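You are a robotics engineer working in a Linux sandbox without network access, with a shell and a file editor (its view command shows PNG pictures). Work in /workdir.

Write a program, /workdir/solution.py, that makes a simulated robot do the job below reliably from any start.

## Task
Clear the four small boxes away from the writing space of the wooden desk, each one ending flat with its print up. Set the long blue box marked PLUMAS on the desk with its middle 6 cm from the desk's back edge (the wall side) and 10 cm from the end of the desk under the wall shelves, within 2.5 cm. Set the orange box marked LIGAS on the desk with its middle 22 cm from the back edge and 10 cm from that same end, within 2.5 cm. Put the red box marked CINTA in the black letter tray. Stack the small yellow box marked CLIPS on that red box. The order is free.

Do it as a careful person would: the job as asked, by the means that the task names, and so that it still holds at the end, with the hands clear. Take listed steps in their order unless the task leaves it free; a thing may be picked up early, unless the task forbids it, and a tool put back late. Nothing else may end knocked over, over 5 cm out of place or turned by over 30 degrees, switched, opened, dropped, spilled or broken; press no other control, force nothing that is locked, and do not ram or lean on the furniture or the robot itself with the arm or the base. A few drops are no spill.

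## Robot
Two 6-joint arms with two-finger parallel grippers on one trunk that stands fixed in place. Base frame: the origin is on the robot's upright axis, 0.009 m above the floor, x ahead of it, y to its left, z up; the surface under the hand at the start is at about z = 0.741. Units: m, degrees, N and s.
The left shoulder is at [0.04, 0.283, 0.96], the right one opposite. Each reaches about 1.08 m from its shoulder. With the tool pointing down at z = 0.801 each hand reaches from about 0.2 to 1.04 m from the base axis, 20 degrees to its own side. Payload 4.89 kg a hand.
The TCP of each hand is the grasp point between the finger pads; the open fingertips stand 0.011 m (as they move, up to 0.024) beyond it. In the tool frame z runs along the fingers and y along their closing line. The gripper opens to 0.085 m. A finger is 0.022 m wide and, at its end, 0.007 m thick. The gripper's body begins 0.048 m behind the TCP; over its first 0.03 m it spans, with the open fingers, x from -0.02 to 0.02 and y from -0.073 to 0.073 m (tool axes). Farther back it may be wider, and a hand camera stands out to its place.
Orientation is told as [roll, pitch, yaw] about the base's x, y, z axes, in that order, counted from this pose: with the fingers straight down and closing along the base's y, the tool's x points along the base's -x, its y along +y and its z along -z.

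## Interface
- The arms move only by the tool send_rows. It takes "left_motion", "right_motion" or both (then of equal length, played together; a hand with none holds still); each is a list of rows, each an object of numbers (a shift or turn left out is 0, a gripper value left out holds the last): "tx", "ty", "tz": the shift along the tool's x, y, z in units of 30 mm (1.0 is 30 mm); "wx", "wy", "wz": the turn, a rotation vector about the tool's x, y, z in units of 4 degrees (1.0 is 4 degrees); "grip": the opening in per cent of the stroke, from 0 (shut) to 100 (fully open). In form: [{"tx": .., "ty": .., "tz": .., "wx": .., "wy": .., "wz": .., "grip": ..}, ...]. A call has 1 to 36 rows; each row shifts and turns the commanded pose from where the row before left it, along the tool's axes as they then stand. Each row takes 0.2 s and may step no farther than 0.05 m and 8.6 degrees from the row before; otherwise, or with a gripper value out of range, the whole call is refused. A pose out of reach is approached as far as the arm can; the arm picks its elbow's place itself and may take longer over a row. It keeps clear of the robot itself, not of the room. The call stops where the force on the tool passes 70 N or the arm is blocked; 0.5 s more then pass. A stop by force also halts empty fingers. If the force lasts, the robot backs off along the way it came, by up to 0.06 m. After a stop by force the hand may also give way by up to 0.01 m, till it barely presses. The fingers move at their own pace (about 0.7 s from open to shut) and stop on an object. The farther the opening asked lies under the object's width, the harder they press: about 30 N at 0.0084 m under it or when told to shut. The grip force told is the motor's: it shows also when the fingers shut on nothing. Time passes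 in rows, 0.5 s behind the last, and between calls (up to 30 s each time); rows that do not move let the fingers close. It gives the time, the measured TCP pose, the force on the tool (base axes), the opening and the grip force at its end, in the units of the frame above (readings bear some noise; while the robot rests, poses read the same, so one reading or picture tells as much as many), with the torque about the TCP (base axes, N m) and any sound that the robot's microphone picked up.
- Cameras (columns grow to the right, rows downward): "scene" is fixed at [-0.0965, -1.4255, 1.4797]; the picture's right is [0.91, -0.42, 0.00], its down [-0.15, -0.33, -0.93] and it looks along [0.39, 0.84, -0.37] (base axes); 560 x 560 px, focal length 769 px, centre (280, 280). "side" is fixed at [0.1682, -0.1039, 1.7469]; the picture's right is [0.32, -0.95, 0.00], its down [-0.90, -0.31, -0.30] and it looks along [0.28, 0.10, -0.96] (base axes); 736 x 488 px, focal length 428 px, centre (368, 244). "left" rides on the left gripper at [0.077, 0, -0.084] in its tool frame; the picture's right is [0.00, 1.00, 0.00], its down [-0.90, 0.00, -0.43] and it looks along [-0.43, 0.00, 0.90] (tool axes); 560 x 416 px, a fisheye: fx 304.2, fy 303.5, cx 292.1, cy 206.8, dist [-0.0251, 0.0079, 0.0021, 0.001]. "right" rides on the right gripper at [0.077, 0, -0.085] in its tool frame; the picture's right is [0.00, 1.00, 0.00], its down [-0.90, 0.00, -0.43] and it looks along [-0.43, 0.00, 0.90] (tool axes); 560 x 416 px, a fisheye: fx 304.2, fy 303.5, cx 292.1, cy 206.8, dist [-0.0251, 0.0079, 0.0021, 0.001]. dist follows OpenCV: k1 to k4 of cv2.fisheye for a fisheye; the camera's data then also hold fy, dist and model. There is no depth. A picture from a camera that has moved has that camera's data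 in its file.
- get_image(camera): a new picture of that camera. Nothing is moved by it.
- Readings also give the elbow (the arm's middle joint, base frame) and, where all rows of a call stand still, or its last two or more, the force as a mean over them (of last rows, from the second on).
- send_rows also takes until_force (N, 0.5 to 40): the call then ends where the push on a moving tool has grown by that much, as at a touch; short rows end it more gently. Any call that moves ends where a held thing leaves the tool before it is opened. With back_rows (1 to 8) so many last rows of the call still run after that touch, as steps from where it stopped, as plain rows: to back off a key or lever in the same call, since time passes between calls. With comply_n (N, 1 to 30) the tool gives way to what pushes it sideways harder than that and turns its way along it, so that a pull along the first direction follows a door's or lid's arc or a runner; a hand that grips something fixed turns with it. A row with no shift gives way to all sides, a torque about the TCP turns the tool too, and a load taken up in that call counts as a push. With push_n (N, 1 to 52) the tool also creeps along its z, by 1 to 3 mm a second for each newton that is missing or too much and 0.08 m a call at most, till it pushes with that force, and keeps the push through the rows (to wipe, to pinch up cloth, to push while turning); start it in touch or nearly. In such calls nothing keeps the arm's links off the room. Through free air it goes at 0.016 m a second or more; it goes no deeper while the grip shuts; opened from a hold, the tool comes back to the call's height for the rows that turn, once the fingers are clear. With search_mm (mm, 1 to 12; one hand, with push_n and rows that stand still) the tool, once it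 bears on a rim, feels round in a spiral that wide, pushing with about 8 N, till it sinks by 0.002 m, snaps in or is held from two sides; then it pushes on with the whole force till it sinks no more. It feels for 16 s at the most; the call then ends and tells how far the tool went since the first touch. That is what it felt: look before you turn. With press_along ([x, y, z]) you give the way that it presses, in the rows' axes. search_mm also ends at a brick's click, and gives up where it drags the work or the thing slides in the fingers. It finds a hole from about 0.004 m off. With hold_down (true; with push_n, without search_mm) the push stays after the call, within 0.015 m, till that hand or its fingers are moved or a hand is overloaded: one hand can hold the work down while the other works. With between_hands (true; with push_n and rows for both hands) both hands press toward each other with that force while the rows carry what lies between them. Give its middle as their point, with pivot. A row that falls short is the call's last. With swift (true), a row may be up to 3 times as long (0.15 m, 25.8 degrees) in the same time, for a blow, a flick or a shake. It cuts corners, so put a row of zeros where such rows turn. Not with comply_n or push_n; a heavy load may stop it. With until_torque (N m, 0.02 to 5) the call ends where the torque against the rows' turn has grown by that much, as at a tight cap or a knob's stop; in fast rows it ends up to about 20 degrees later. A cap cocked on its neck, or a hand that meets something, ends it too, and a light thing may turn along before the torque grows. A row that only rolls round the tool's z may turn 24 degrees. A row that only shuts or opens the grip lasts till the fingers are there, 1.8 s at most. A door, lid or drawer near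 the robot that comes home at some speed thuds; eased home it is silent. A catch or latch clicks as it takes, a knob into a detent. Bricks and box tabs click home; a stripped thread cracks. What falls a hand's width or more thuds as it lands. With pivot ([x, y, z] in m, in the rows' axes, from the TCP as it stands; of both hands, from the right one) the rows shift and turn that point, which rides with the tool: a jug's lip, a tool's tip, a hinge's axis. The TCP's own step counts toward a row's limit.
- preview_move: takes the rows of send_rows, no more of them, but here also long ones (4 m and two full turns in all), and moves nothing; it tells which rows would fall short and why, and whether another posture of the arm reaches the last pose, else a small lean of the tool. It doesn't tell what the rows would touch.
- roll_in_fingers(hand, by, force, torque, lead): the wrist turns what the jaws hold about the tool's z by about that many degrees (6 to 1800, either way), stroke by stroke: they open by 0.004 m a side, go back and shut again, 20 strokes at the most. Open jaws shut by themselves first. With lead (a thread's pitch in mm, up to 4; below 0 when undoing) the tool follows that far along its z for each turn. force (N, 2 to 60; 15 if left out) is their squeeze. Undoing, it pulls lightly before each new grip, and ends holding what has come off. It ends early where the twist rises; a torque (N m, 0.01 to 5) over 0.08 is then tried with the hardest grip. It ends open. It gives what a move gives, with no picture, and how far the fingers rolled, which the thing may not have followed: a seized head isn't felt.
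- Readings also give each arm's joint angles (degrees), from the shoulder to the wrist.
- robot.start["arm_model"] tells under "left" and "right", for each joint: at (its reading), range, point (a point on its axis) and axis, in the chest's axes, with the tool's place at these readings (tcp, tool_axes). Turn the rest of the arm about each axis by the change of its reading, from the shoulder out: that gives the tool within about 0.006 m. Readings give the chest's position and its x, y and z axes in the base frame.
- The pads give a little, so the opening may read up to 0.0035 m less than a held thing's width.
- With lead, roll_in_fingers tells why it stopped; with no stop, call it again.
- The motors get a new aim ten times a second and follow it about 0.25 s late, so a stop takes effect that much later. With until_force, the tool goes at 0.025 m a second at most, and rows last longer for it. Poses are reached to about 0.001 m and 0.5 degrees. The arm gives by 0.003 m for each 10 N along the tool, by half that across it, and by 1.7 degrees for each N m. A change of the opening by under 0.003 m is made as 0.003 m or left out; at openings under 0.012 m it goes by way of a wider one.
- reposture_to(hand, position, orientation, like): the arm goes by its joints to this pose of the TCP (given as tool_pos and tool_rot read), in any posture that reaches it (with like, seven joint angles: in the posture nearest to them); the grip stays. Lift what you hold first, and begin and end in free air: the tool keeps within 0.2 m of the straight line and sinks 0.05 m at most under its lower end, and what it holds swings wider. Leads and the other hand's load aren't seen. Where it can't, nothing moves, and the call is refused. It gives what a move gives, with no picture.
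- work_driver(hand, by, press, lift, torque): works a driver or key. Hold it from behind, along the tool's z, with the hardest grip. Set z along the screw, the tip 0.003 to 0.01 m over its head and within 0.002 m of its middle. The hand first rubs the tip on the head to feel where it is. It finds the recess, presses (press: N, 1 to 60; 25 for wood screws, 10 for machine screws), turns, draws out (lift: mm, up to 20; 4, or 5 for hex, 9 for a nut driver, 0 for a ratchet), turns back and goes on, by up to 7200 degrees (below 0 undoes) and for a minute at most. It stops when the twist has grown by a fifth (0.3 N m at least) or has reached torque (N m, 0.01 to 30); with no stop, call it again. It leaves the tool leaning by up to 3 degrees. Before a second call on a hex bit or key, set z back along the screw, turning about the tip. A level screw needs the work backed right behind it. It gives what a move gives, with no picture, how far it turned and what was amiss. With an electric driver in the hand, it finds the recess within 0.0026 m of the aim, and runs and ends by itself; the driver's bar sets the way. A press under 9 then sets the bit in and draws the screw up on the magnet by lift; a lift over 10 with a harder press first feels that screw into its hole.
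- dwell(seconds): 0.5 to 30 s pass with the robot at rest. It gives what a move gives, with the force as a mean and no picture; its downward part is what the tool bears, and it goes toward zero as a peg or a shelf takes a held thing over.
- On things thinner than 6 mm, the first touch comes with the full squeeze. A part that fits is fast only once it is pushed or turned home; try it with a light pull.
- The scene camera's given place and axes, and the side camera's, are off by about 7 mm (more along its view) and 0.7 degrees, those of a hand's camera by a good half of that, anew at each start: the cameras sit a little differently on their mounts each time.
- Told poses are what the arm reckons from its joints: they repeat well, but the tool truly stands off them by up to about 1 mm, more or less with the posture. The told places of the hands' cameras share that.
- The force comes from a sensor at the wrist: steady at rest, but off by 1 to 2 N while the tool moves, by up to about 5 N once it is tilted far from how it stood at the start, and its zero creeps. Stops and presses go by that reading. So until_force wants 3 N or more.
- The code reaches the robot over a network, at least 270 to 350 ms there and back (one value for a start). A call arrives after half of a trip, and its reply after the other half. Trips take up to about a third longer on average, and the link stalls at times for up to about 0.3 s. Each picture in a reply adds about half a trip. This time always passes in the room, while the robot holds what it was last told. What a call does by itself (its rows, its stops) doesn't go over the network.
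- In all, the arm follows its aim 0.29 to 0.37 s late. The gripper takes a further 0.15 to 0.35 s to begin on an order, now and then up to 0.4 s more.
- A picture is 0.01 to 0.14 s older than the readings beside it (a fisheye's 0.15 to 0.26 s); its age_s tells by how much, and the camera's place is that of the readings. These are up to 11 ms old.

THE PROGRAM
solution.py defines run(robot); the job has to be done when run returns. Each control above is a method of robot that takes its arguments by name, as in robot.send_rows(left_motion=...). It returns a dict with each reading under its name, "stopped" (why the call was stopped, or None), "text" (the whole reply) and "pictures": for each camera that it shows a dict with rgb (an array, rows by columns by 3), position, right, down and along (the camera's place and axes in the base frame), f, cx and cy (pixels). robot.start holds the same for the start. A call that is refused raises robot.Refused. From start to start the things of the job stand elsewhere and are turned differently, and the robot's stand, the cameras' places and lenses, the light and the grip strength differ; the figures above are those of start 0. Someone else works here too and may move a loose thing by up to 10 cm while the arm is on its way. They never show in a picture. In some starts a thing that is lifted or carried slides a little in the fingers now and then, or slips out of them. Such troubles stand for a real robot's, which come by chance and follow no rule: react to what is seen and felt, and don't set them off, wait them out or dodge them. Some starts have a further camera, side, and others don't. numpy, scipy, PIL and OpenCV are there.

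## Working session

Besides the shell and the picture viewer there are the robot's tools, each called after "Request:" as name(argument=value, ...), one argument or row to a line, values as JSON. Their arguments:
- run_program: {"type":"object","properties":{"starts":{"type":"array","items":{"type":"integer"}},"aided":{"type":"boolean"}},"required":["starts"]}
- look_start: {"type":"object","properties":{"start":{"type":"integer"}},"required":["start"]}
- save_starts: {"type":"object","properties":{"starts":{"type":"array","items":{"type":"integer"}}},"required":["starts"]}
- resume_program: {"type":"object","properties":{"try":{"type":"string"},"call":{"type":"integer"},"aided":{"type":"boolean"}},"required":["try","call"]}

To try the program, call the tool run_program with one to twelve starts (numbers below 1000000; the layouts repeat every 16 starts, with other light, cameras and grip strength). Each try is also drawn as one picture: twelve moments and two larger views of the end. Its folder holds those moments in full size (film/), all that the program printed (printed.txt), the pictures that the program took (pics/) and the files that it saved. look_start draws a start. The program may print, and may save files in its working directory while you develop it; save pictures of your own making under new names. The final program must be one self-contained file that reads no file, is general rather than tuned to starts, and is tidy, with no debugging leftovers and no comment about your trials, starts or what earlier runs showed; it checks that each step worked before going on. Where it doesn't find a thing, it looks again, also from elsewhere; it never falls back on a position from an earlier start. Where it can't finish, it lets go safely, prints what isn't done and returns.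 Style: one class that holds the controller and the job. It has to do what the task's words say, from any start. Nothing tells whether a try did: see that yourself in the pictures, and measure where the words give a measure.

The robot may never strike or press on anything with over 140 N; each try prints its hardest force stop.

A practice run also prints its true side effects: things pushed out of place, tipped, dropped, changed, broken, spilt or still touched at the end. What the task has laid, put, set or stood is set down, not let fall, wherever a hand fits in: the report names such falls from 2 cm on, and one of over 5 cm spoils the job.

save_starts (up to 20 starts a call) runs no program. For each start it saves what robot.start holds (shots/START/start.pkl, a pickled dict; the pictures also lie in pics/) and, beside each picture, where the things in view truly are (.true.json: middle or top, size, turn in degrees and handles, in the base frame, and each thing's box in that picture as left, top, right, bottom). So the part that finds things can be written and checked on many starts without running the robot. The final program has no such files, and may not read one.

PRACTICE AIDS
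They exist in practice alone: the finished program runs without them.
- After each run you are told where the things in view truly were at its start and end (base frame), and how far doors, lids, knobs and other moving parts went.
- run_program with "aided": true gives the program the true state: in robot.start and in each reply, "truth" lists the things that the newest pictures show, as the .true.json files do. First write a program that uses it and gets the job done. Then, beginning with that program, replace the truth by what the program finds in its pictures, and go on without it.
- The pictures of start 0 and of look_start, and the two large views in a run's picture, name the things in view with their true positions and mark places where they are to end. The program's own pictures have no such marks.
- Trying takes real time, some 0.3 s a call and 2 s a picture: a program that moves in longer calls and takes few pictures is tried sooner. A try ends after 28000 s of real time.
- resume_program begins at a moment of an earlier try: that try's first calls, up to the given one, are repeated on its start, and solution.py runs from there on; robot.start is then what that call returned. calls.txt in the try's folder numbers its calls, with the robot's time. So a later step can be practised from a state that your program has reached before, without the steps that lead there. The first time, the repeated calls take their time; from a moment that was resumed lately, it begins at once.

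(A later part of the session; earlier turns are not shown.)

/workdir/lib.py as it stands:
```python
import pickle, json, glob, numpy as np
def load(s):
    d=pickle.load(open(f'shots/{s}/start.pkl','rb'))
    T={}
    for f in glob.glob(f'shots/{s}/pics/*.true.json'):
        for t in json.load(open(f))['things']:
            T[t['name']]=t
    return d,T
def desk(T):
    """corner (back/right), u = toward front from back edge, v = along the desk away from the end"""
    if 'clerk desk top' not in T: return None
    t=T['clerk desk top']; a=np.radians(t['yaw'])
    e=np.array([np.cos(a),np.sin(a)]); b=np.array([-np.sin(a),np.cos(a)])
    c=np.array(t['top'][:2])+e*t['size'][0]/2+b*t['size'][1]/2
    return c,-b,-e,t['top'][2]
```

View /workdir/runs/005_start12/pics/000_side.png

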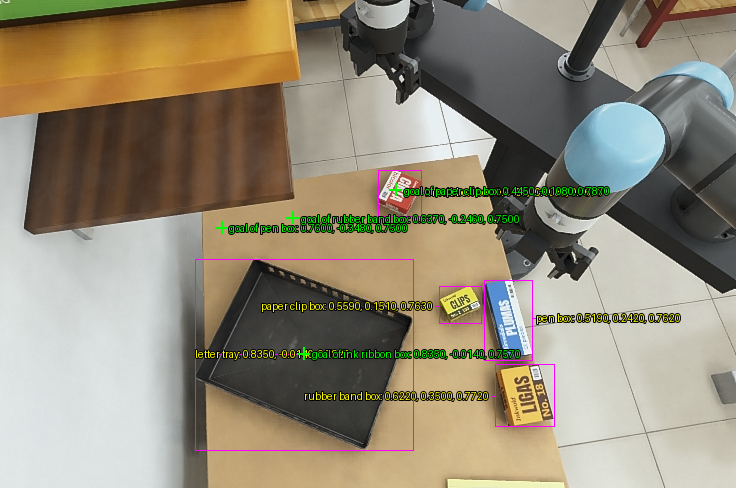

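```bash
cd /workdir; cat >> lib.py <<'E'
def deskframe(T):
    c,u,v,z=desk(T); c=c-0.02*u-0.02*v
    R=np.eye(3); R[:2,0]=u; R[:2,1]=v
    return np.r_[c,z],R
def proj(p,X):
    X=np.asarray(X,float)-p['position']
    x,y,z=X@p['right'],X@p['down'],X@p['along']
    if p.get('model')=='fisheye':
        r=np.hypot(x,y); th=np.arctan2(r,z); k=p['dist']
        td=th*(1+k[0]*th**2+k[1]*th**4+k[2]*th**6+k[3]*th**8)
        return np.stack([p['f']*td*x/r+p['cx'],p['fy']*td*y/r+p['cy']],-1)
    return np.stack([p['f']*x/z+p['cx'],p['f']*y/z+p['cy']],-1)
def ray(p,uv):
    d=p['along']+p['right']*(uv[0]-p['cx'])/p['f']+p['down']*(uv[1]-p['cy'])/p['f']
    return d/np.linalg.norm(d)
E
python3 -c "
from lib import *
np.set_printoptions(precision=3,suppress=True,linewidth=250)
def tri(obs):
    A=np.zeros((3,3));b=np.zeros(3);L=[]
    for s,cam,uv in obs:
        d,T=load(s); o,R=deskframe(T); p=d['pictures'][cam]
        uv=np.array(uv,float)
        if cam=='side': uv=(uv-[500*(s%4),332*(s//4)])*[736/500,488/332]
        else: uv=(uv-[480*(s%4),480*(s//4)])*560/480
        c=(p['position']-o)@R; r=ray(p,uv)@R
        M=np.eye(3)-np.outer(r,r);A+=M;b+=M@c;L.append((M,c))
    x=np.linalg.solve(A,b); print(x,[round(np.linalg.norm(M@(x-c)),3) for M,c in L])
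tri([(0,'side',(287,52)),(2,'side',(1300,55)),(4,'side',(193,387)),(8,'side',(254,733)),(9,'side',(765,690)),(6,'side',(1129,393)),(15,'side',(1657,1069)),(10,'scene',(1253,1035)),(4,'scene',(281,518)),(14,'scene',(1256,1523)),(2,'scene',(1100,62))][:-1])
tri([(0,'side',(318,14)),(8,'side',(250,672)),(10,'side',(1431,742)),(14,'side',(1270,1012)),(15,'side',(1614,1040))])
"

```

```text
[0.258 0.269 0.423] [np.float64(0.012), np.float64(0.004), np.float64(0.005), np.float64(0.005), np.float64(0.007), np.float64(0.006), np.float64(0.006), np.float64(0.005), np.float64(0.016), np.float64(0.011)]
[0.249 0.272 0.562] [np.float64(0.053), np.float64(0.01), np.float64(0.027), np.float64(0.006), np.float64(0.02)]
```

```bash
cd /workdir; cat > solution.py <<'E'
import numpy as np, pickle, time
from scipy.spatial.transform import Rotation as Rot
R0=np.diag([-1.,1,-1])
def rot(rpy): return Rot.from_euler('xyz',rpy,degrees=True).as_matrix()@R0
def run(robot):
    st={'r':robot.start}
    log=[]
    def go(hand,p,rpy,grip=None,**kw):
        r=st['r']; p0=np.array(r[hand+'_tool_pos']); a0=np.array(r[hand+'_tool_rot'])
        p=np.array(p,float); rpy=np.array(rpy,float)
        n=int(max(np.linalg.norm(p-p0)/0.04,np.linalg.norm(rpy-a0)/7,1))+1
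        rows=[]
        for i in range(n):
            Ra=rot(a0+(rpy-a0)*i/n); Rb=rot(a0+(rpy-a0)*(i+1)/n)
            t=Ra.T@(p-p0)/n/0.03; w=Rot.from_matrix(Ra.T@Rb).as_rotvec(degrees=True)/4
            row=dict(zip('tx ty tz wx wy wz'.split(),map(float,np.r_[t,w])))
            if grip is not None: row['grip']=grip
            rows.append(row)
        pv=robot.preview_move(**{hand+'_motion':rows})
        print('PREVIEW',{k:v for k,v in pv.items()})
        t=time.time()
        r=st['r']=robot.send_rows(**{hand+'_motion':rows},**kw)
        print('GO',p,rpy,n,'->',r[hand+'_tool_pos'],r[hand+'_tool_rot'],r['clock'],list(r['pictures']),r['stopped'],time.time()-t)
        return r
    def pic(c):
        t=time.time()
        r=robot.get_image(camera=c); print('PIC',list(r),r.get('clock'),time.time()-t, r['text'][:300])
        log.append((c,{k:v for k,v in st['r'].items() if k!='pictures'},r))
    print(robot.start.get('truth'))
    r=go('right',[0.40,-0.2,1.0],[0,0,0]); print(r['text']); print(list(r))
    pic('right')
    go('right',[0.42,-0.2,1.0],[0,-60,0]); pic('right')
    go('right',[0.42,-0.45,1.0],[0,-60,0]); pic('right')
    go('right',[0.42,-0.45,1.25],[0,-60,0]); pic('right')
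    go('left',[0.6,0.25,1.0],[0,-60,-60]); pic('left')
    go('left',[0.72,0.2,1.0],[0,-60,-85]); pic('left')
    go('left',[0.6,0.2,1.25],[0,-60,-70]); pic('left'); pic('scene'); pic('side')
    go('left',[0.45,0.3,1.0],[0,0,0]); pic('left')
    for g in (80,65,30,0,100):
        r=go('left',[0.45,0.3,1.0],[0,0,0],grip=g); print(r['left_gripper_width'],r['left_grasp_force']); pic('left')
    print(robot.preview_move(left_motion=[dict(tx=-25.)])['text'])
    print(robot.preview_move(left_motion=[dict(tx=10.,tz=7.)]))
    print(robot.preview_move(left_motion=[dict(ty=-5.,tz=-2)]*5))
    pickle.dump(log,open('log.pkl','wb'))
E
```

```text
(no output)
```

Request:
run_program(
  starts=[0],
  aided=true,
)

```text
start 0: the program ran to its end; ended at 40 s after 44 calls; force stops 0; side effects: none; picture: runs/006_start0/film.png
truly, at the start (base frame, m): pen box middle [0.337, -0.187, 0.753], turned -94.0 degrees; clerk desk top top [0.637, 0.746, 0.741], turned -94.0 degrees; rubber band box middle [0.295, 0.211, 0.763], turned -94.0 degrees; ink ribbon box middle [0.443, -0.086, 0.758], turned 64.0 degrees; letter tray middle [0.745, 0.079, 0.773], turned -170.0 degrees; paper clip box middle [0.372, 0.029, 0.754], turned -64.0 degrees; desk phone nine key middle [0.658, 0.489, 0.784], slid to -0.0 (shut 0.0, open 0.002); desk phone zero key middle [0.644, 0.513, 0.779], slid to -0.0 (shut 0.0, open 0.002); desk phone middle [0.694, 0.536, 0.784], turned -104.0 degrees; handset middle [0.703, 0.6, 0.806], turned -104.0 degrees
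truly, at the end (base frame, m): pen box middle [0.337, -0.187, 0.753], turned -94.0 degrees; clerk desk top top [0.637, 0.746, 0.741], turned -94.0 degrees; rubber band box middle [0.295, 0.211, 0.763], turned -94.0 degrees; ink ribbon box middle [0.443, -0.086, 0.758], turned 64.0 degrees; letter tray middle [0.745, 0.079, 0.773], turned -170.0 degrees; paper clip box middle [0.372, 0.029, 0.754], turned -64.0 degrees; desk phone nine key middle [0.658, 0.489, 0.784], slid to -0.0 (shut 0.0, open 0.002); notepad middle [0.435, 0.556, 0.745], turned -14.0 degrees; desk phone zero key middle [0.644, 0.513, 0.779], slid to -0.0 (shut 0.0, open 0.002); desk phone middle [0.694, 0.536, 0.784], turned -104.0 degrees; handset middle [0.703, 0.6, 0.806], turned -104.0 degrees
truly, parts that move: desk phone nine key slides from 0 (shut) to 2 (open) mm: -0 at the start, -0 to -0 on the way, -0 at the end; desk phone zero key slides from 0 (shut) to 2 (open) mm: -0 at the start, -0 to -0 on the way, -0 at the end
0.644, 0.513, 0.78]], 'moves': 'slides', 'axis': [0.27, -0.07, -0.96], 'now': -0.0, 'shut_open': [0.0, 0.002]}, {'name': 'desk phone', 'centre': [0.694, 0.536, 0.784], 'size': [0.19, 0.2, 0.086], 'yaw': -104.0, 'tilt': 0, 'foot_top_z': [0.741, 0.827]}, {'name': 'handset', 'centre': [0.703, 0.6, 0.806], 'size': [0.046, 0.179, 0.038], 'yaw': -104.0, 'tilt': 16, 'foot_top_z': [0.763, 0.85], 'handles': [[0.701, 0.6, 0.815]]}], 'pictures': {}}
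{'stopped': None, 'text': 'left hand would fall short: row 4, 5 (row 4: joint 3 at its end (1 is at the shoulder); short by 0.072 m and 0.0 degrees; no clear posture reaches the last pose from here)', 'left hand would fall short': 'row 4, 5 (row 4: joint 3 at its end (1 is at the shoulder); short by 0.072 m and 0.0 degrees; no clear posture reaches the last pose from here)', 'truth': [{'name': 'pen box', 'centre': [0.337, -0.187, 0.753], 'size': [0.155, 0.055, 0.024], 'yaw': -94.0, 'tilt': 0, 'foot_top_z': [0.741, 0.765]}, {'name': 'clerk desk top', 'top': [0.637, 0.746, 0.741], 'size': [2.06, 0.615], 'yaw': -94.0}, {'name': 'rubber band box', 'centre': [0.295, 0.211, 0.763], 'size': [0.1, 0.075, 0.045], 'yaw': -94.0, 'tilt': 0, 'foot_top_z': [0.741, 0.786]}, {'name': 'ink ribbon box', 'centre': [0.443, -0.086, 0.758], 'size': [0.08, 0.07, 0.034], 'yaw': 64.0, 'tilt': 0, 'foot_top_z': [0.741, 0.775]}, {'name': 'letter tray', 'centre': [0.745, 0.079, 0.773], 'size': [0.255, 0.345, 0.065], 'yaw': -170.0, 'tilt': 0, 'foot_top_z': [0.741, 0.806]}, {'name': 'paper clip box', 'centre': [0.372, 0.029, 0.754], 'size': [0.07, 0.048, 0.026], 'yaw': -64.0, 'tilt': 0, 'foot_top_z': [0.741, 0.767]}, {'name': 'desk phone nine key', 'centre': [0.658, 0.489, 0.784], 'handles': [[0.658, 0.489, 0.786]], 'moves': 'slides', 'axis': [0.27, -0.07, -0.96], 'now': -0.0, 'shut_open': [0.0, 0.002]}, {'name': 'notepad', 'centre': [0.435, 0.556, 0.745], 'size': [0.21, 0.297, 0.008], 'yaw': -14.0, 'tilt': 0, 'foot_top_z': [0.741, 0.749]}, {'name': 'desk phone zero key', 'centre': [0.644, 0.513, 0.779], 'handles': [[0.644, 0.513, 0.78]], 'moves': 'slides', 'axis': [0.27, -0.07, -0.96], 'now': -0.0, 'shut_open': [0.0, 0.002]}, {'name': 'desk phone', 'centre': [0.694, 0.536, 0.784], 'size': [0.19, 0.2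, 0.086], 'yaw': -104.0, 'tilt': 0, 'foot_top_z': [0.741, 0.827]}, {'name': 'handset', 'centre': [0.703, 0.6, 0.806], 'size': [0.046, 0.179, 0.038], 'yaw': -104.0, 'tilt': 16, 'foot_top_z': [0.763, 0.85], 'handles': [[0.701, 0.6, 0.815]]}], 'pictures': {}}
```

```bash
cd /workdir/runs/006_start0; ls -R . | head -120; sed -e "s/'truth': .*//" printed.txt | cut -c1-700 | head -70; cat calls.txt | cut -c1-200
```

```text
.:
calls.txt
film
film.png
log.pkl
pics
printed.txt
solution.py

./film:
00_0s.png
01_5s.png
02_5s.png
03_14s.png
04_20s.png
05_20s.png
06_20s.png
07_26s.png
08_31s.png
09_36s.png
10_36s.png
11_40s.png

./pics:
000_left.json
000_left.png
000_right.json
000_right.png
000_scene.json
000_scene.png
000_side.json
000_side.png
003_right.json
003_right.png
007_right.json
007_right.png
010_right.json
010_right.png
013_right.json
013_right.png
017_left.json
017_left.png
020_left.json
020_left.png
024_left.json
024_left.png
025_scene.json
025_scene.png
026_side.json
026_side.png
029_left.json
029_left.png
033_left.json
033_left.png
036_left.json
036_left.png
040_left.json
040_left.png
043_left.json
043_left.png
047_left.json
047_left.png
[{'name': 'pen box', 'centre': [0.337, -0.187, 0.753], 'size': [0.155, 0.055, 0.024], 'yaw': -94.0, 'tilt': 0, 'foot_top_z': [0.741, 0.765]}, {'name': 'clerk desk top', 'top': [0.637, 0.746, 0.741], 'size': [2.06, 0.615], 'yaw': -94.0}, {'name': 'rubber band box', 'centre': [0.295, 0.211, 0.763], 'size': [0.1, 0.075, 0.045], 'yaw': -94.0, 'tilt': 0, 'foot_top_z': [0.741, 0.786]}, {'name': 'ink ribbon box', 'centre': [0.443, -0.086, 0.758], 'size': [0.08, 0.07, 0.034], 'yaw': 64.0, 'tilt': 0, 'foot_top_z': [0.741, 0.775]}, {'name': 'letter tray', 'centre': [0.745, 0.079, 0.773], 'size': [0.255, 0.345, 0.065], 'yaw': -170.0, 'tilt':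 0, 'foot_top_z': [0.741, 0.806]}, {'name': 'paper clip box', 
PREVIEW {'stopped': None, 'text': 'every row is in reach', 'every row is in reach': '', 
GO [ 0.4 -0.2  1. ] [0. 0. 0.] 3 -> [0.3999, -0.2004, 0.9998] [-0.1, -0.1, -0.1] 1.8 [] None 1.5679211616516113
clock: 1.8
left_tool_pos: [0.6225, 0.2033, 0.9751]
left_tool_rot: [0.0, 0.0, -0.1]
left_wrist_force: [0.2, -0.1, -0.2]
left_wrist_torque: [0.03, 0.0, -0.01]
left_gripper_width: 0.0851
left_grasp_force: 0.0
left_joint angles: [8.2, 17.1, 0.0, 95.2, 112.3, 90.0, 8.2]
left_elbow: [0.1829, 0.3951, 1.366]
right_tool_pos: [0.3999, -0.2004, 0.9998]
right_tool_rot: [-0.1, -0.1, -0.1]
right_wrist_force: [0.4, 0.2, 0.1]
right_wrist_torque: [-0.03, 0.06, 0.0]
right_gripper_width: 0.0851
right_grasp_force: 0.1
right_joint angles: [13.6, -11.8, 0.0, 121.8, 110.2, 90.1, 13.7]
right_elbow: [-0.0259, -0.4339, 1.3761]
right joints allow a turn about the tool's z of: [160.0, -180.0]
chest position: [0.0, 0.0001, 0.9601]
chest axes: [[1.0, -0.0001, 0.0], [0.0001, 1.0, 0.0], [0.0, 0.0, 1.0]]
['stopped', 'text', 'clock', 'left_tool_pos', 'left_tool_rot', 'left_wrist_force', 'left_wrist_torque', 'left_gripper_width', 'left_grasp_force', 'left_joint angles', 'left_elbow', 'right_tool_pos', 'right_tool_rot', 'right_wrist_force', 'right_wrist_torque', 'right_gripper_width', 'right_grasp_force', 'right_joint angles', 'right_elbow', "right joints allow a turn about the tool's z of", 'chest position', 'chest axes', 'truth', 'pictures']
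PIC ['stopped', 'text', 'taken', 'truth', 'pictures'] None 1.1201553344726562 taken
PREVIEW {'stopped': None, 'text': 'every row is in reach', 'every row is in reach': '', 
GO [ 0.42 -0.2   1.  ] [  0. -60.   0.] 9 -> [0.4202, -0.2001, 1.0003] [0.5, -59.9, -0.2] 5.3 [] None 2.99865460395813
PIC ['stopped', 'text', 'taken', 'truth', 'pictures'] None 1.3433964252471924 taken
PREVIEW {'stopped': None, 'text': "right hand would fall short: row 2, 3, 4, 5, 6, 7 (row 2: the arm would meet the robot's body; short by 0.019 m and 0.0 degrees; no clear posture reaches the last pose from here; it does with the tool turned by [-8.0, 0.0, -13.0] degrees about the base axes)", 'right hand would fall short': "row 2, 3, 4, 5, 6, 7 (row 2: the arm would meet the robot's body; short by 0.019 m and 0.0 degrees; no clear posture reaches the last pose from here; it does with the tool turned by [-8.0, 0.0, -13.0] degrees about the base axes)", 
GO [ 0.42 -0.45  1.  ] [  0. -60.   0.] 7 -> [0.42, -0.2523, 0.9999] [0.4, -59.9, -0.1] 7.6 [] None 1.4475681781768799
PIC ['stopped', 'text', 'taken', 'truth', 'pictures'] None 1.0055317878723145 taken
PREVIEW {'stopped': None, 'text': "right hand would fall short: row 1, 2, 3, 4, 5, 6, 7, 8 (row 1: the arm would meet the robot's body; short by 0.035 m and 0.0 degrees; no clear posture reaches the last pose from here; it does with the tool turned by [0.0, 15.0, 0.0] degrees about the base axes)", 'right hand would fall short': "row 1, 2, 3, 4, 5, 6, 7, 8 (row 1: the arm would meet the robot's body; short by 0.035 m and 0.0 degrees; no clear posture reaches the last pose from here; it does with the tool turned by [0.0, 15.0, 0.0] degrees about the base axes)", 
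GO [ 0.42 -0.45  1.25] [  0. -60.   0.] 8 -> [0.4202, -0.2545, 1.004] [0.4, -59.9, -0.1] 9.6 [] None 1.1932859420776367
PIC ['stopped', 'text', 'taken', 'truth', 'pictures'] None 1.0181808471679688 taken
PREVIEW {'stopped': None, 'text': 'every row is in reach', 'every row is in reach': '', 
GO [0.6  0.25 1.  ] [  0. -60. -60.] 13 -> [0.5996, 0.2499, 1.0003] [0.1, -59.9, -59.9] 13.9 [] None 3.565234422683716
PIC ['stopped', 'text', 'taken', 'truth', 'pictures'] None 1.470782995223999 taken
PREVIEW {'stopped': None, 'text': 'every row is in reach', 'every row is in reach': '', 
GO [0.72 0.2  1.  ] [  0. -60. -85.] 4 -> [0.7198, 0.1991, 0.999] [-0.2, -60.0, -85.2] 16.5 [] None 1.8249156475067139
PIC ['stopped', 'text', 'taken', 'truth', 'pictures'] None 1.1072754859924316 taken
PREVIEW {'stopped': None, 'text': 'every row is in reach', 'every row is in reach': '', 
GO [0.6  0.2  1.25] [  0. -60. -70.] 7 -> [0.6001, 0.2005, 1.2505] [0.6, -60.0, -70.3] 19.7 [] None 2.437037706375122
PIC ['stopped', 'text', 'taken', 'truth', 'pictures'] None 1.3246285915374756 taken
PIC ['stopped', 'text', 'taken', 'truth', 'pictures'] None 0.8850421905517578 taken
PIC ['stopped', 'text', 'taken', 'truth', 'pictures'] None 0.9943678379058838 taken
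PREVIEW {'stopped': None, 'text': 'every row is in reach', 'every row is in reach': '', 
GO [0.45 0.3  1.  ] [0. 0. 0.] 14 -> [0.4487, 0.2993, 1.001] [-0.1, 0.2, 0.2] 25.2 [] None 3.8785321712493896
PIC ['stopped', 'text', 'taken', 'truth', 'pictures'] None 1.0574555397033691 taken
PREVIEW {'stopped': None, 'text': 'every row is in reach', 'every row is in reach': '', 
GO [0.45 0.3  1.  ] [0. 0. 0.] 2 -> [0.45, 0.2997, 1.0] [0.0, 0.2, 0.2] 28.1 [] None 1.9389350414276123
0.0684 0.0
PIC ['stopped', 'text', 'taken', 'truth', 'pictures'] None 1.007474422454834 taken
PREVIEW {'stopped': None, 'text': 'every row is in reach', 'every row is in reach': '', 
GO [0.45 0.3  1.  ] [0. 0. 0.] 2 -> [0.45, 0.2998, 1.0] [-0.2, -0.2, -0.2] 30.2 [] None 1.243908405303955
0.0553 0.0
PIC ['stopped', 'text', 'taken', 'truth', 'pictures'] None 1.0412750244140625 taken
PREVIEW {'stopped': None, 'text': 'every row is in reach', 'every row is in reach': '', 
GO [0.45 0.3  1.  ] [0. 0. 0.] 2 -> [0.4501, 0.2997, 1.0] [0.0, 0.2, -0.2] 33.1 [] None 2.3629016876220703
0.0252 0.0
PIC ['stopped', 'text', 'taken', 'truth', 'pictures'] None 1.005861520767212 taken
PREVIEW {'stopped': None, 'text': 'every row is in reach', 'every row is in reach': '', 
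GO [0.45 0.3  1.  ] [0. 0. 0.] 2 -> [0.4499, 0.2997, 1.0001] [0.2, -0.4, -0.2] 35.4 [] None 1.493525505065918
0.0 21.8
PIC ['stopped', 'text', 'taken', 'truth', 'pictures'] None 1.087799310684204 taken
PREVIEW {'stopped': None, 'text': 'every row is in reach', 'every row is in reach': '', 
GO [0.45 0.3  1.  ] [0. 0. 0.] 2 -> [0.4502, 0.3002, 0.9996] [0.0, 0.2, 0.3] 38.3 [] None 2.471987247467041
0.0848 0.1
PIC ['stopped', 'text', 'taken', 'truth', 'pictures'] None 1.0043065547943115 taken
left hand would fall short: row 1 (row 1: joint 3 at its end (1 is at the shoulder); short by 0.27 m and 0.0 degrees; no clear posture reaches the last pose from here)
{'stopped': None, 'text': "left hand would fall short: row 1 (row 1: the arm would meet the robot's body; short by 0.127 m and 0.0 degrees; no clear posture reaches the last pose from here)", 'left hand would fall short': "row 1 (row 1: the arm would meet the robot's body; short by 0.127 m and 0.0 degrees; no clear posture reaches the last pose from here)", 
1 0.2 s preview_move
2 1.8 s send_rows
3 2.1 s get_image
4 2.5 s preview_move
5 5.3 s send_rows
6 5.6 s get_image
7 6.1 s preview_move
8 7.6 s send_rows
9 7.9 s get_image
10 8.4 s preview_move
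11 9.6 s send_rows
12 9.8 s get_image
13 10.3 s preview_move
14 13.9 s send_rows
15 14.2 s get_image
16 14.7 s preview_move
17 16.5 s send_rows
18 16.8 s get_image
19 17.3 s preview_move
20 19.7 s send_rows
21 20.1 s get_image
22 20.5 s get_image
23 21.0 s get_image
24 21.4 s preview_move
25 25.2 s send_rows
26 25.6 s get_image
27 26.0 s preview_move
28 28.1 s send_rows
29 28.4 s get_image
30 28.8 s preview_move
31 30.2 s send_rows
32 30.5 s get_image
33 31.0 s preview_move
34 33.1 s send_rows
35 33.4 s get_image
36 34.0 s preview_move
37 35.4 s send_rows
38 35.6 s get_image
39 36.2 s preview_move
40 38.3 s send_rows
41 38.6 s get_image
42 39.0 s preview_move
43 39.4 s preview_move
44 39.7 s preview_move
```

View /workdir/runs/006_start0/film.png

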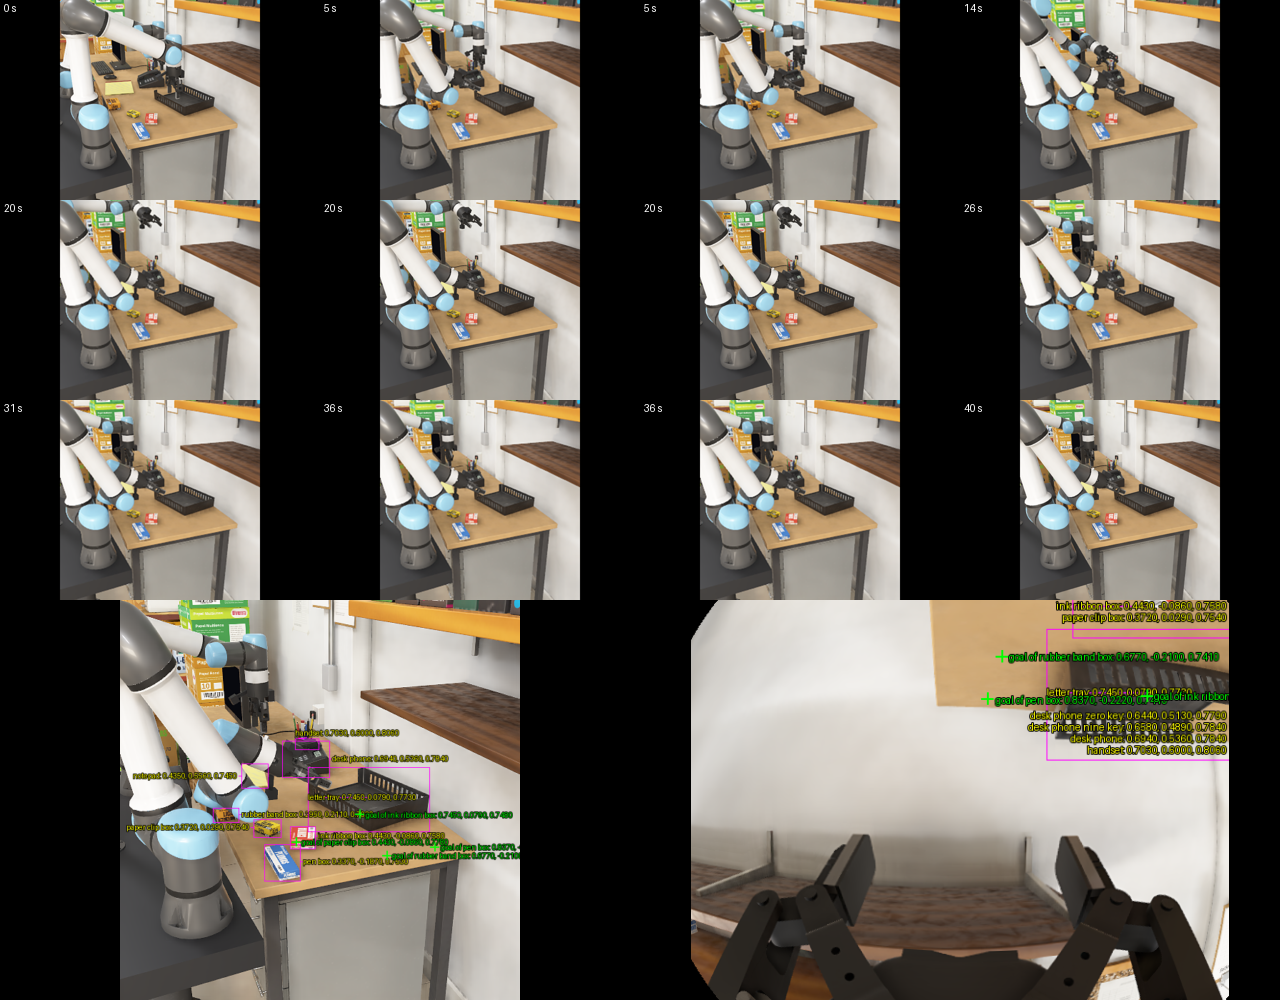

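```bash
cd /workdir; cat >> lib.py <<'E'
import cv2
def montage(ims,cols,path,labels=None,size=None):
    out=[]
    size=size or ims[0].shape[1::-1]
    for i,im in enumerate(ims):
        im=cv2.resize(np.ascontiguousarray(im),size,interpolation=cv2.INTER_AREA).copy()
        if im.ndim==2: im=np.dstack([im]*3)
        if labels: cv2.putText(im,str(labels[i]),(5,18),0,0.55,(255,0,255),2)
        out.append(im)
    while len(out)%cols: out.append(out[0]*0)
    M=np.vstack([np.hstack(out[i:i+cols]) for i in range(0,len(out),cols)])
    cv2.imwrite(path,M[...,::-1])
def drawbox(im,p,o,R,lo,hi,col=(0,255,0),k=1):
    import itertools
    B=np.array([lo,hi],float)
    for ax in range(3):
        for a,b in itertools.product((0,1),repeat=2):
            P=np.zeros((60,3)); P[:,ax]=np.linspace(lo[ax],hi[ax],60); P[:,(ax+1)%3]=B[a,(ax+1)%3]; P[:,(ax+2)%3]=B[b,(ax+2)%3]
            W=o+P@R.T; ok=(W-p['position'])@p['along']>0.03
            if ok.sum()<2: continue
            uv=(proj(p,W[ok])+0.0)*k-0.5
            cv2.polylines(im,[(uv*16).clip(-1e6,1e6).astype(np.int32)],False,col,1,cv2.LINE_AA,4)
E
cat > t1.py <<'E'
from lib import *
log=pickle.load(open('runs/006_start0/log.pkl','rb'))
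d,T=load(0); o,R=deskframe(T)
ims=[]
for i in (1,4,5,6,7,8):
    c,st,r=log[i]; p=r['pictures'][c]; im=p['rgb'].copy()
    drawbox(im,p,o,R,(-0.04,-0.75,0.40),(0.26,0.27,0.423))
    drawbox(im,p,o,R,(0,0,-0.028),(0.655,2.1,0),(0,0,255))
    drawbox(im,p,np.zeros(3),np.eye(3),(-0.1,-0.52,0.76),(0.16,0.52,0.797),(255,0,0))
    ims.append(im)
montage(ims,2,'pics/a.png',size=(840,624))
E
python3 t1.py
```

```text
(no output)
```

View /workdir/pics/a.png

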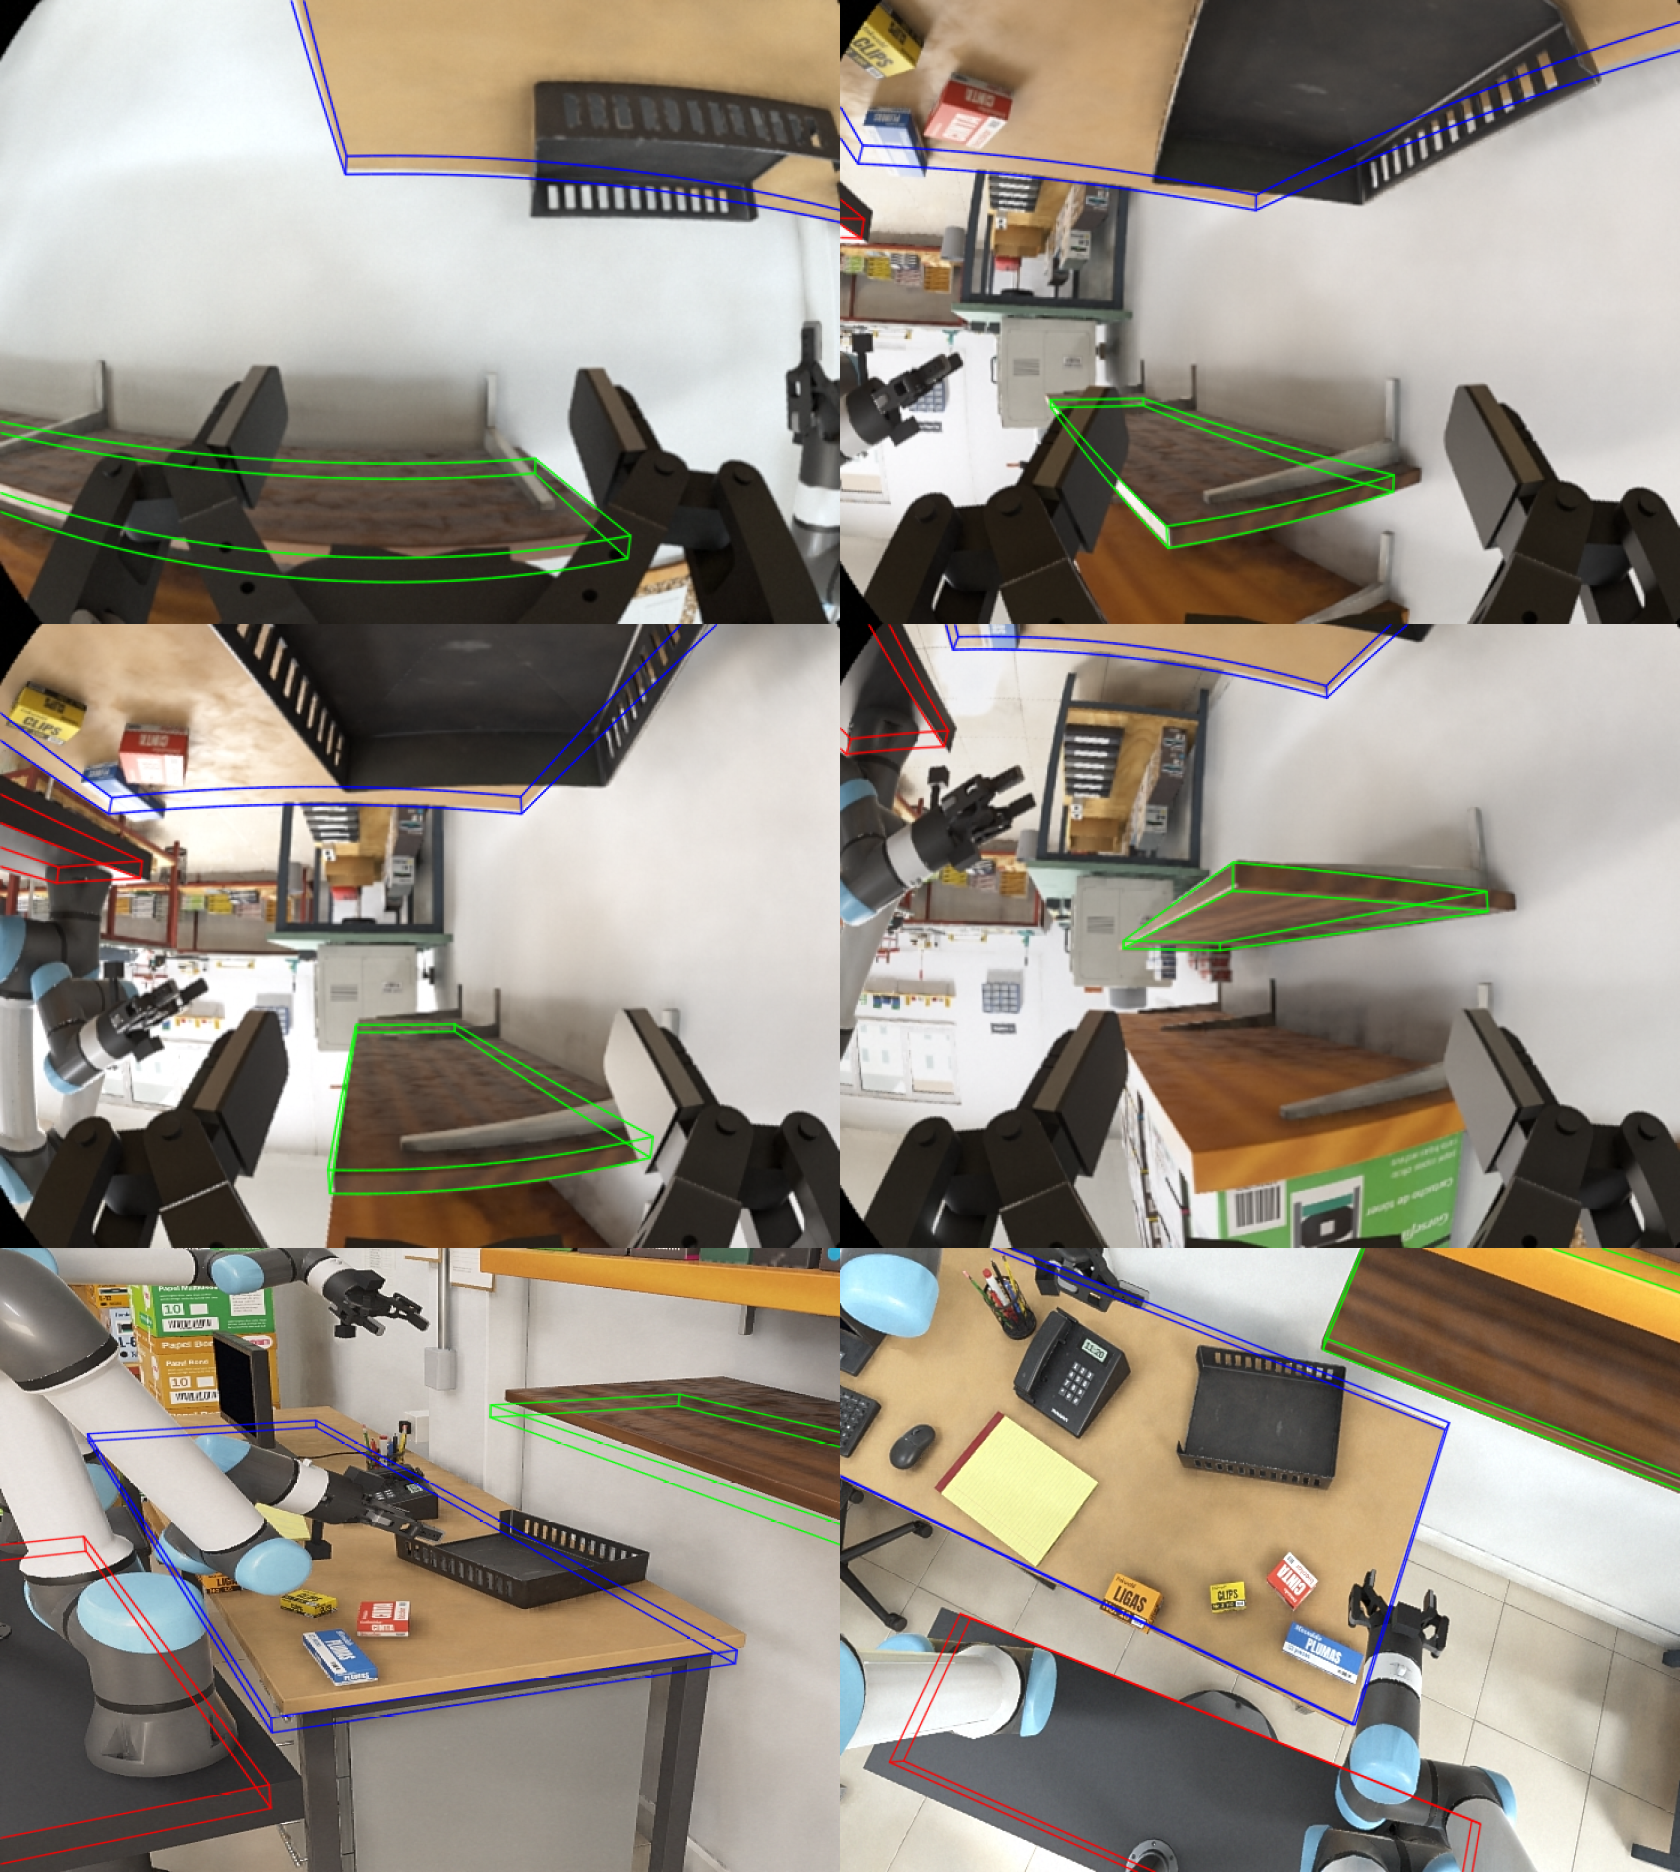

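```bash
cd /workdir; cat >> lib.py <<'E'
def ray(p,uv):
    x=(uv[0]-p['cx'])/p['f']; y=(uv[1]-p['cy'])/p.get('fy',p['f'])
    if p.get('model')=='fisheye':
        td=np.hypot(x,y); th=td; k=p['dist']
        for _ in range(10): th=td/(1+k[0]*th**2+k[1]*th**4+k[2]*th**6+k[3]*th**8)
        x,y=x/td*np.tan(th),y/td*np.tan(th)
    d=p['along']+p['right']*x+p['down']*y
    return d/np.linalg.norm(d)
E
cat > t2.py <<'E'
from lib import *
np.set_printoptions(precision=3,suppress=True)
log=pickle.load(open('runs/006_start0/log.pkl','rb'))
d,T=load(0); o,R=deskframe(T)
def tri(obs):
    A=np.zeros((3,3));b=np.zeros(3);L=[]
    for uv in obs:
        k=int(uv[0]//840+2*(uv[1]//624)); c,st,r=log[(1,4,5,6)[k]]; p=r['pictures'][c]
        uv=np.array([uv[0]%840,uv[1]%624])/1.5
        c=(p['position']-o)@R; r=ray(p,uv)@R
        M=np.eye(3)-np.outer(r,r);A+=M;b+=M@c;L.append((M,c))
    x=np.linalg.solve(A,b); print(x,np.array([np.linalg.norm(M@(x-c)) for M,c in L]))
tri([(1205,493),(403,1138),(545,503)])
tri([(1392,380),(491,375),(1474,810)])
tri([(1388,437),(491,428)])
tri([(100,362),(1193,366),(497,990)])
tri([(1419,468),(1515,895)])
ims=[log[i][2]['pictures']['left']['rgb'] for i in (9,10,11,12,13)]+[log[0][2]['pictures']['right']['rgb']]
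ims=[cv2.resize(i,None,fx=1.6,fy=1.6,interpolation=cv2.INTER_CUBIC) for i in ims]
montage(ims,2,'pics/a.png')
E
python3 t2.py
```

```text
[0.193 0.214 0.39 ] [0.003 0.003 0.006]
[-0.094  0.216  0.278] [0.004 0.002 0.004]
[-0.09   0.213  0.362] [0.002 0.002]
[-0.089 -0.459  0.28 ] [0.008 0.005 0.004]
[-0.09   0.274  0.4  ] [0.002 0.002]
```

View /workdir/pics/a.png

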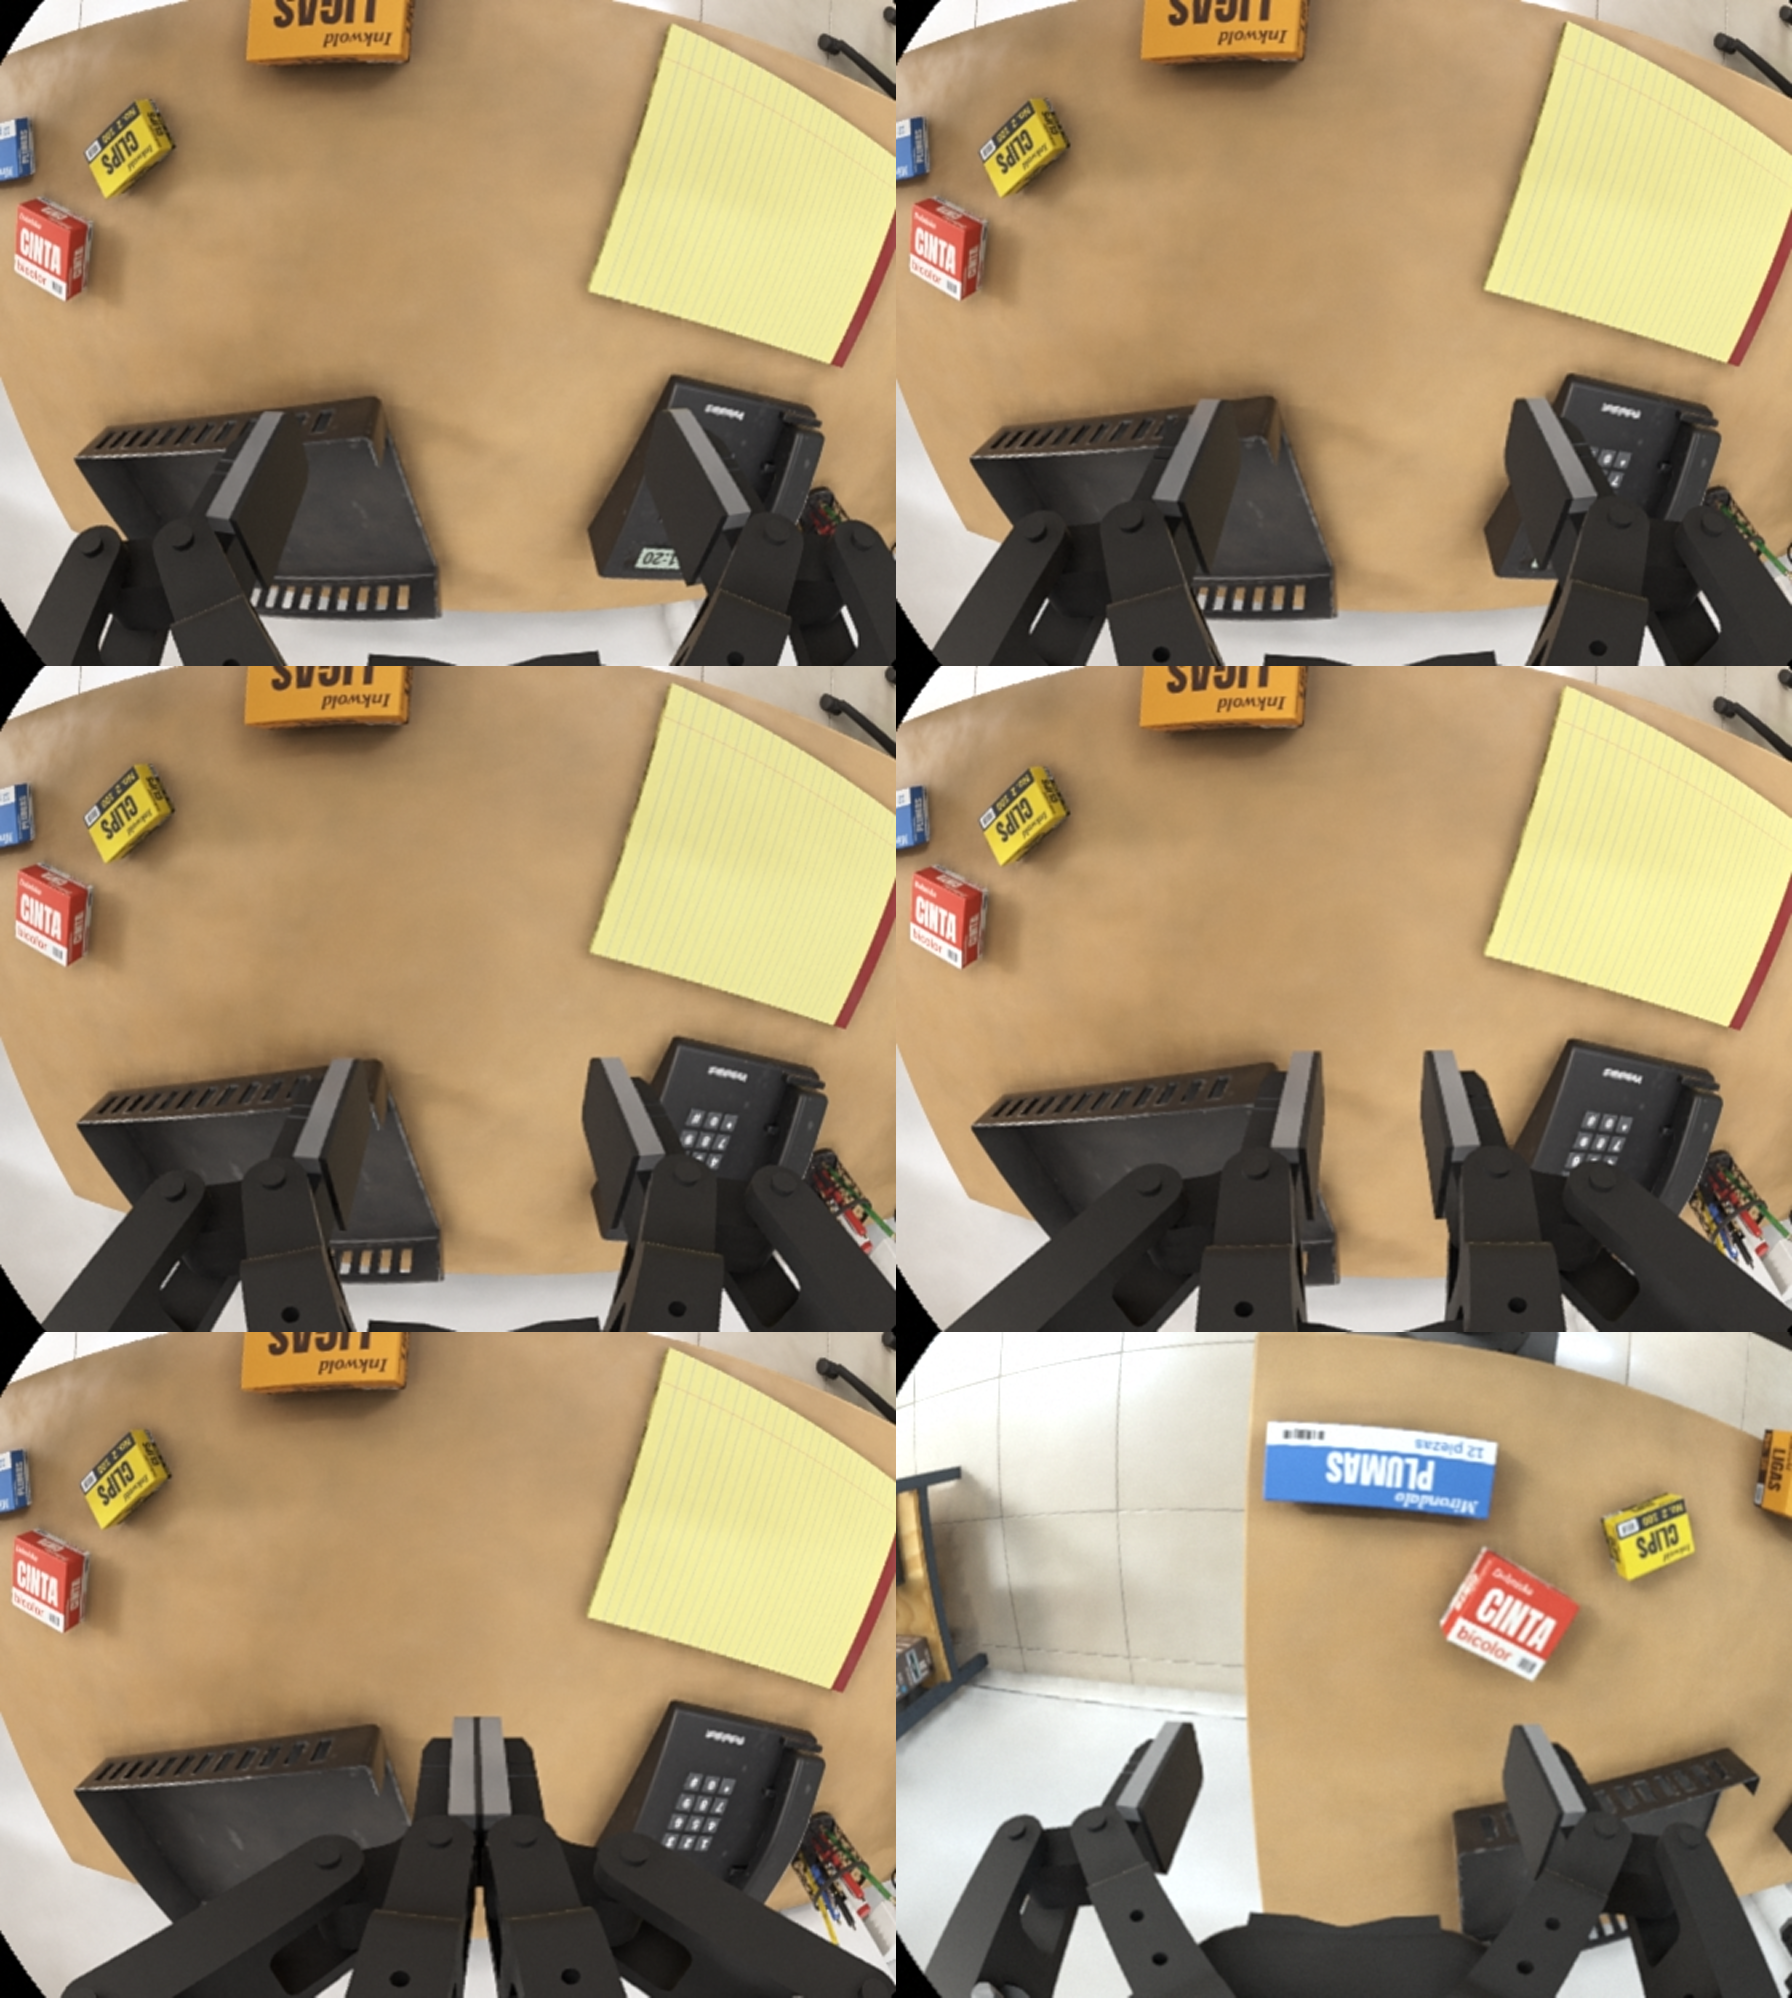

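```bash
cd /workdir; cat >> lib.py <<'E'
NAMES={'PLUMAS':'pen box','LIGAS':'rubber band box','CINTA':'ink ribbon box','CLIPS':'paper clip box','tray':'letter tray'}
def rect(p,t,margin=0.015,res=0.001):
    a=np.radians(t['yaw']); L,W,H=t['size']
    xs=np.arange(-L/2-margin,L/2+margin,res)+res/2; ys=-(np.arange(-W/2-margin,W/2+margin,res)+res/2)
    X,Y=np.meshgrid(xs,ys)
    P=np.stack([t['centre'][0]+X*np.cos(a)-Y*np.sin(a),t['centre'][1]+X*np.sin(a)+Y*np.cos(a),0*X+t['centre'][2]+H/2],-1)
    uv=proj(p,P).astype(np.float32)
    h,w=p['rgb'].shape[:2]
    ok=(uv[...,0]>0)&(uv[...,0]<w)&(uv[...,1]>0)&(uv[...,1]<h)
    return cv2.remap(p['rgb'],uv[...,0],uv[...,1],cv2.INTER_LINEAR),ok.mean()
E
cat > t3.py <<'E'
from lib import *
rows=[]
for n in ('PLUMAS','LIGAS','CINTA','CLIPS'):
    ims=[]
    for s in range(80):
        d,T=load(s)
        for c in ('right','left'):
            im,ok=rect(d['pictures'][c],T[NAMES[n]])
            if ok>0.85: ims.append((im.mean(),cv2.putText(cv2.resize(im,(120,90)),f'{s}{c[0]}',(0,10),0,0.35,(255,0,255))))
    ims.sort(key=lambda a:a[0]); print(n,len(ims))
    idx=np.r_[np.arange(15),np.linspace(15,len(ims)-16,15).astype(int),np.arange(-15,0)]
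    rows+=[ims[i][1] for i in idx]
montage(rows,15,'pics/a.png')
E
python3 t3.py
```

```text
PLUMAS 91
LIGAS 34
CINTA 147
CLIPS 92
```

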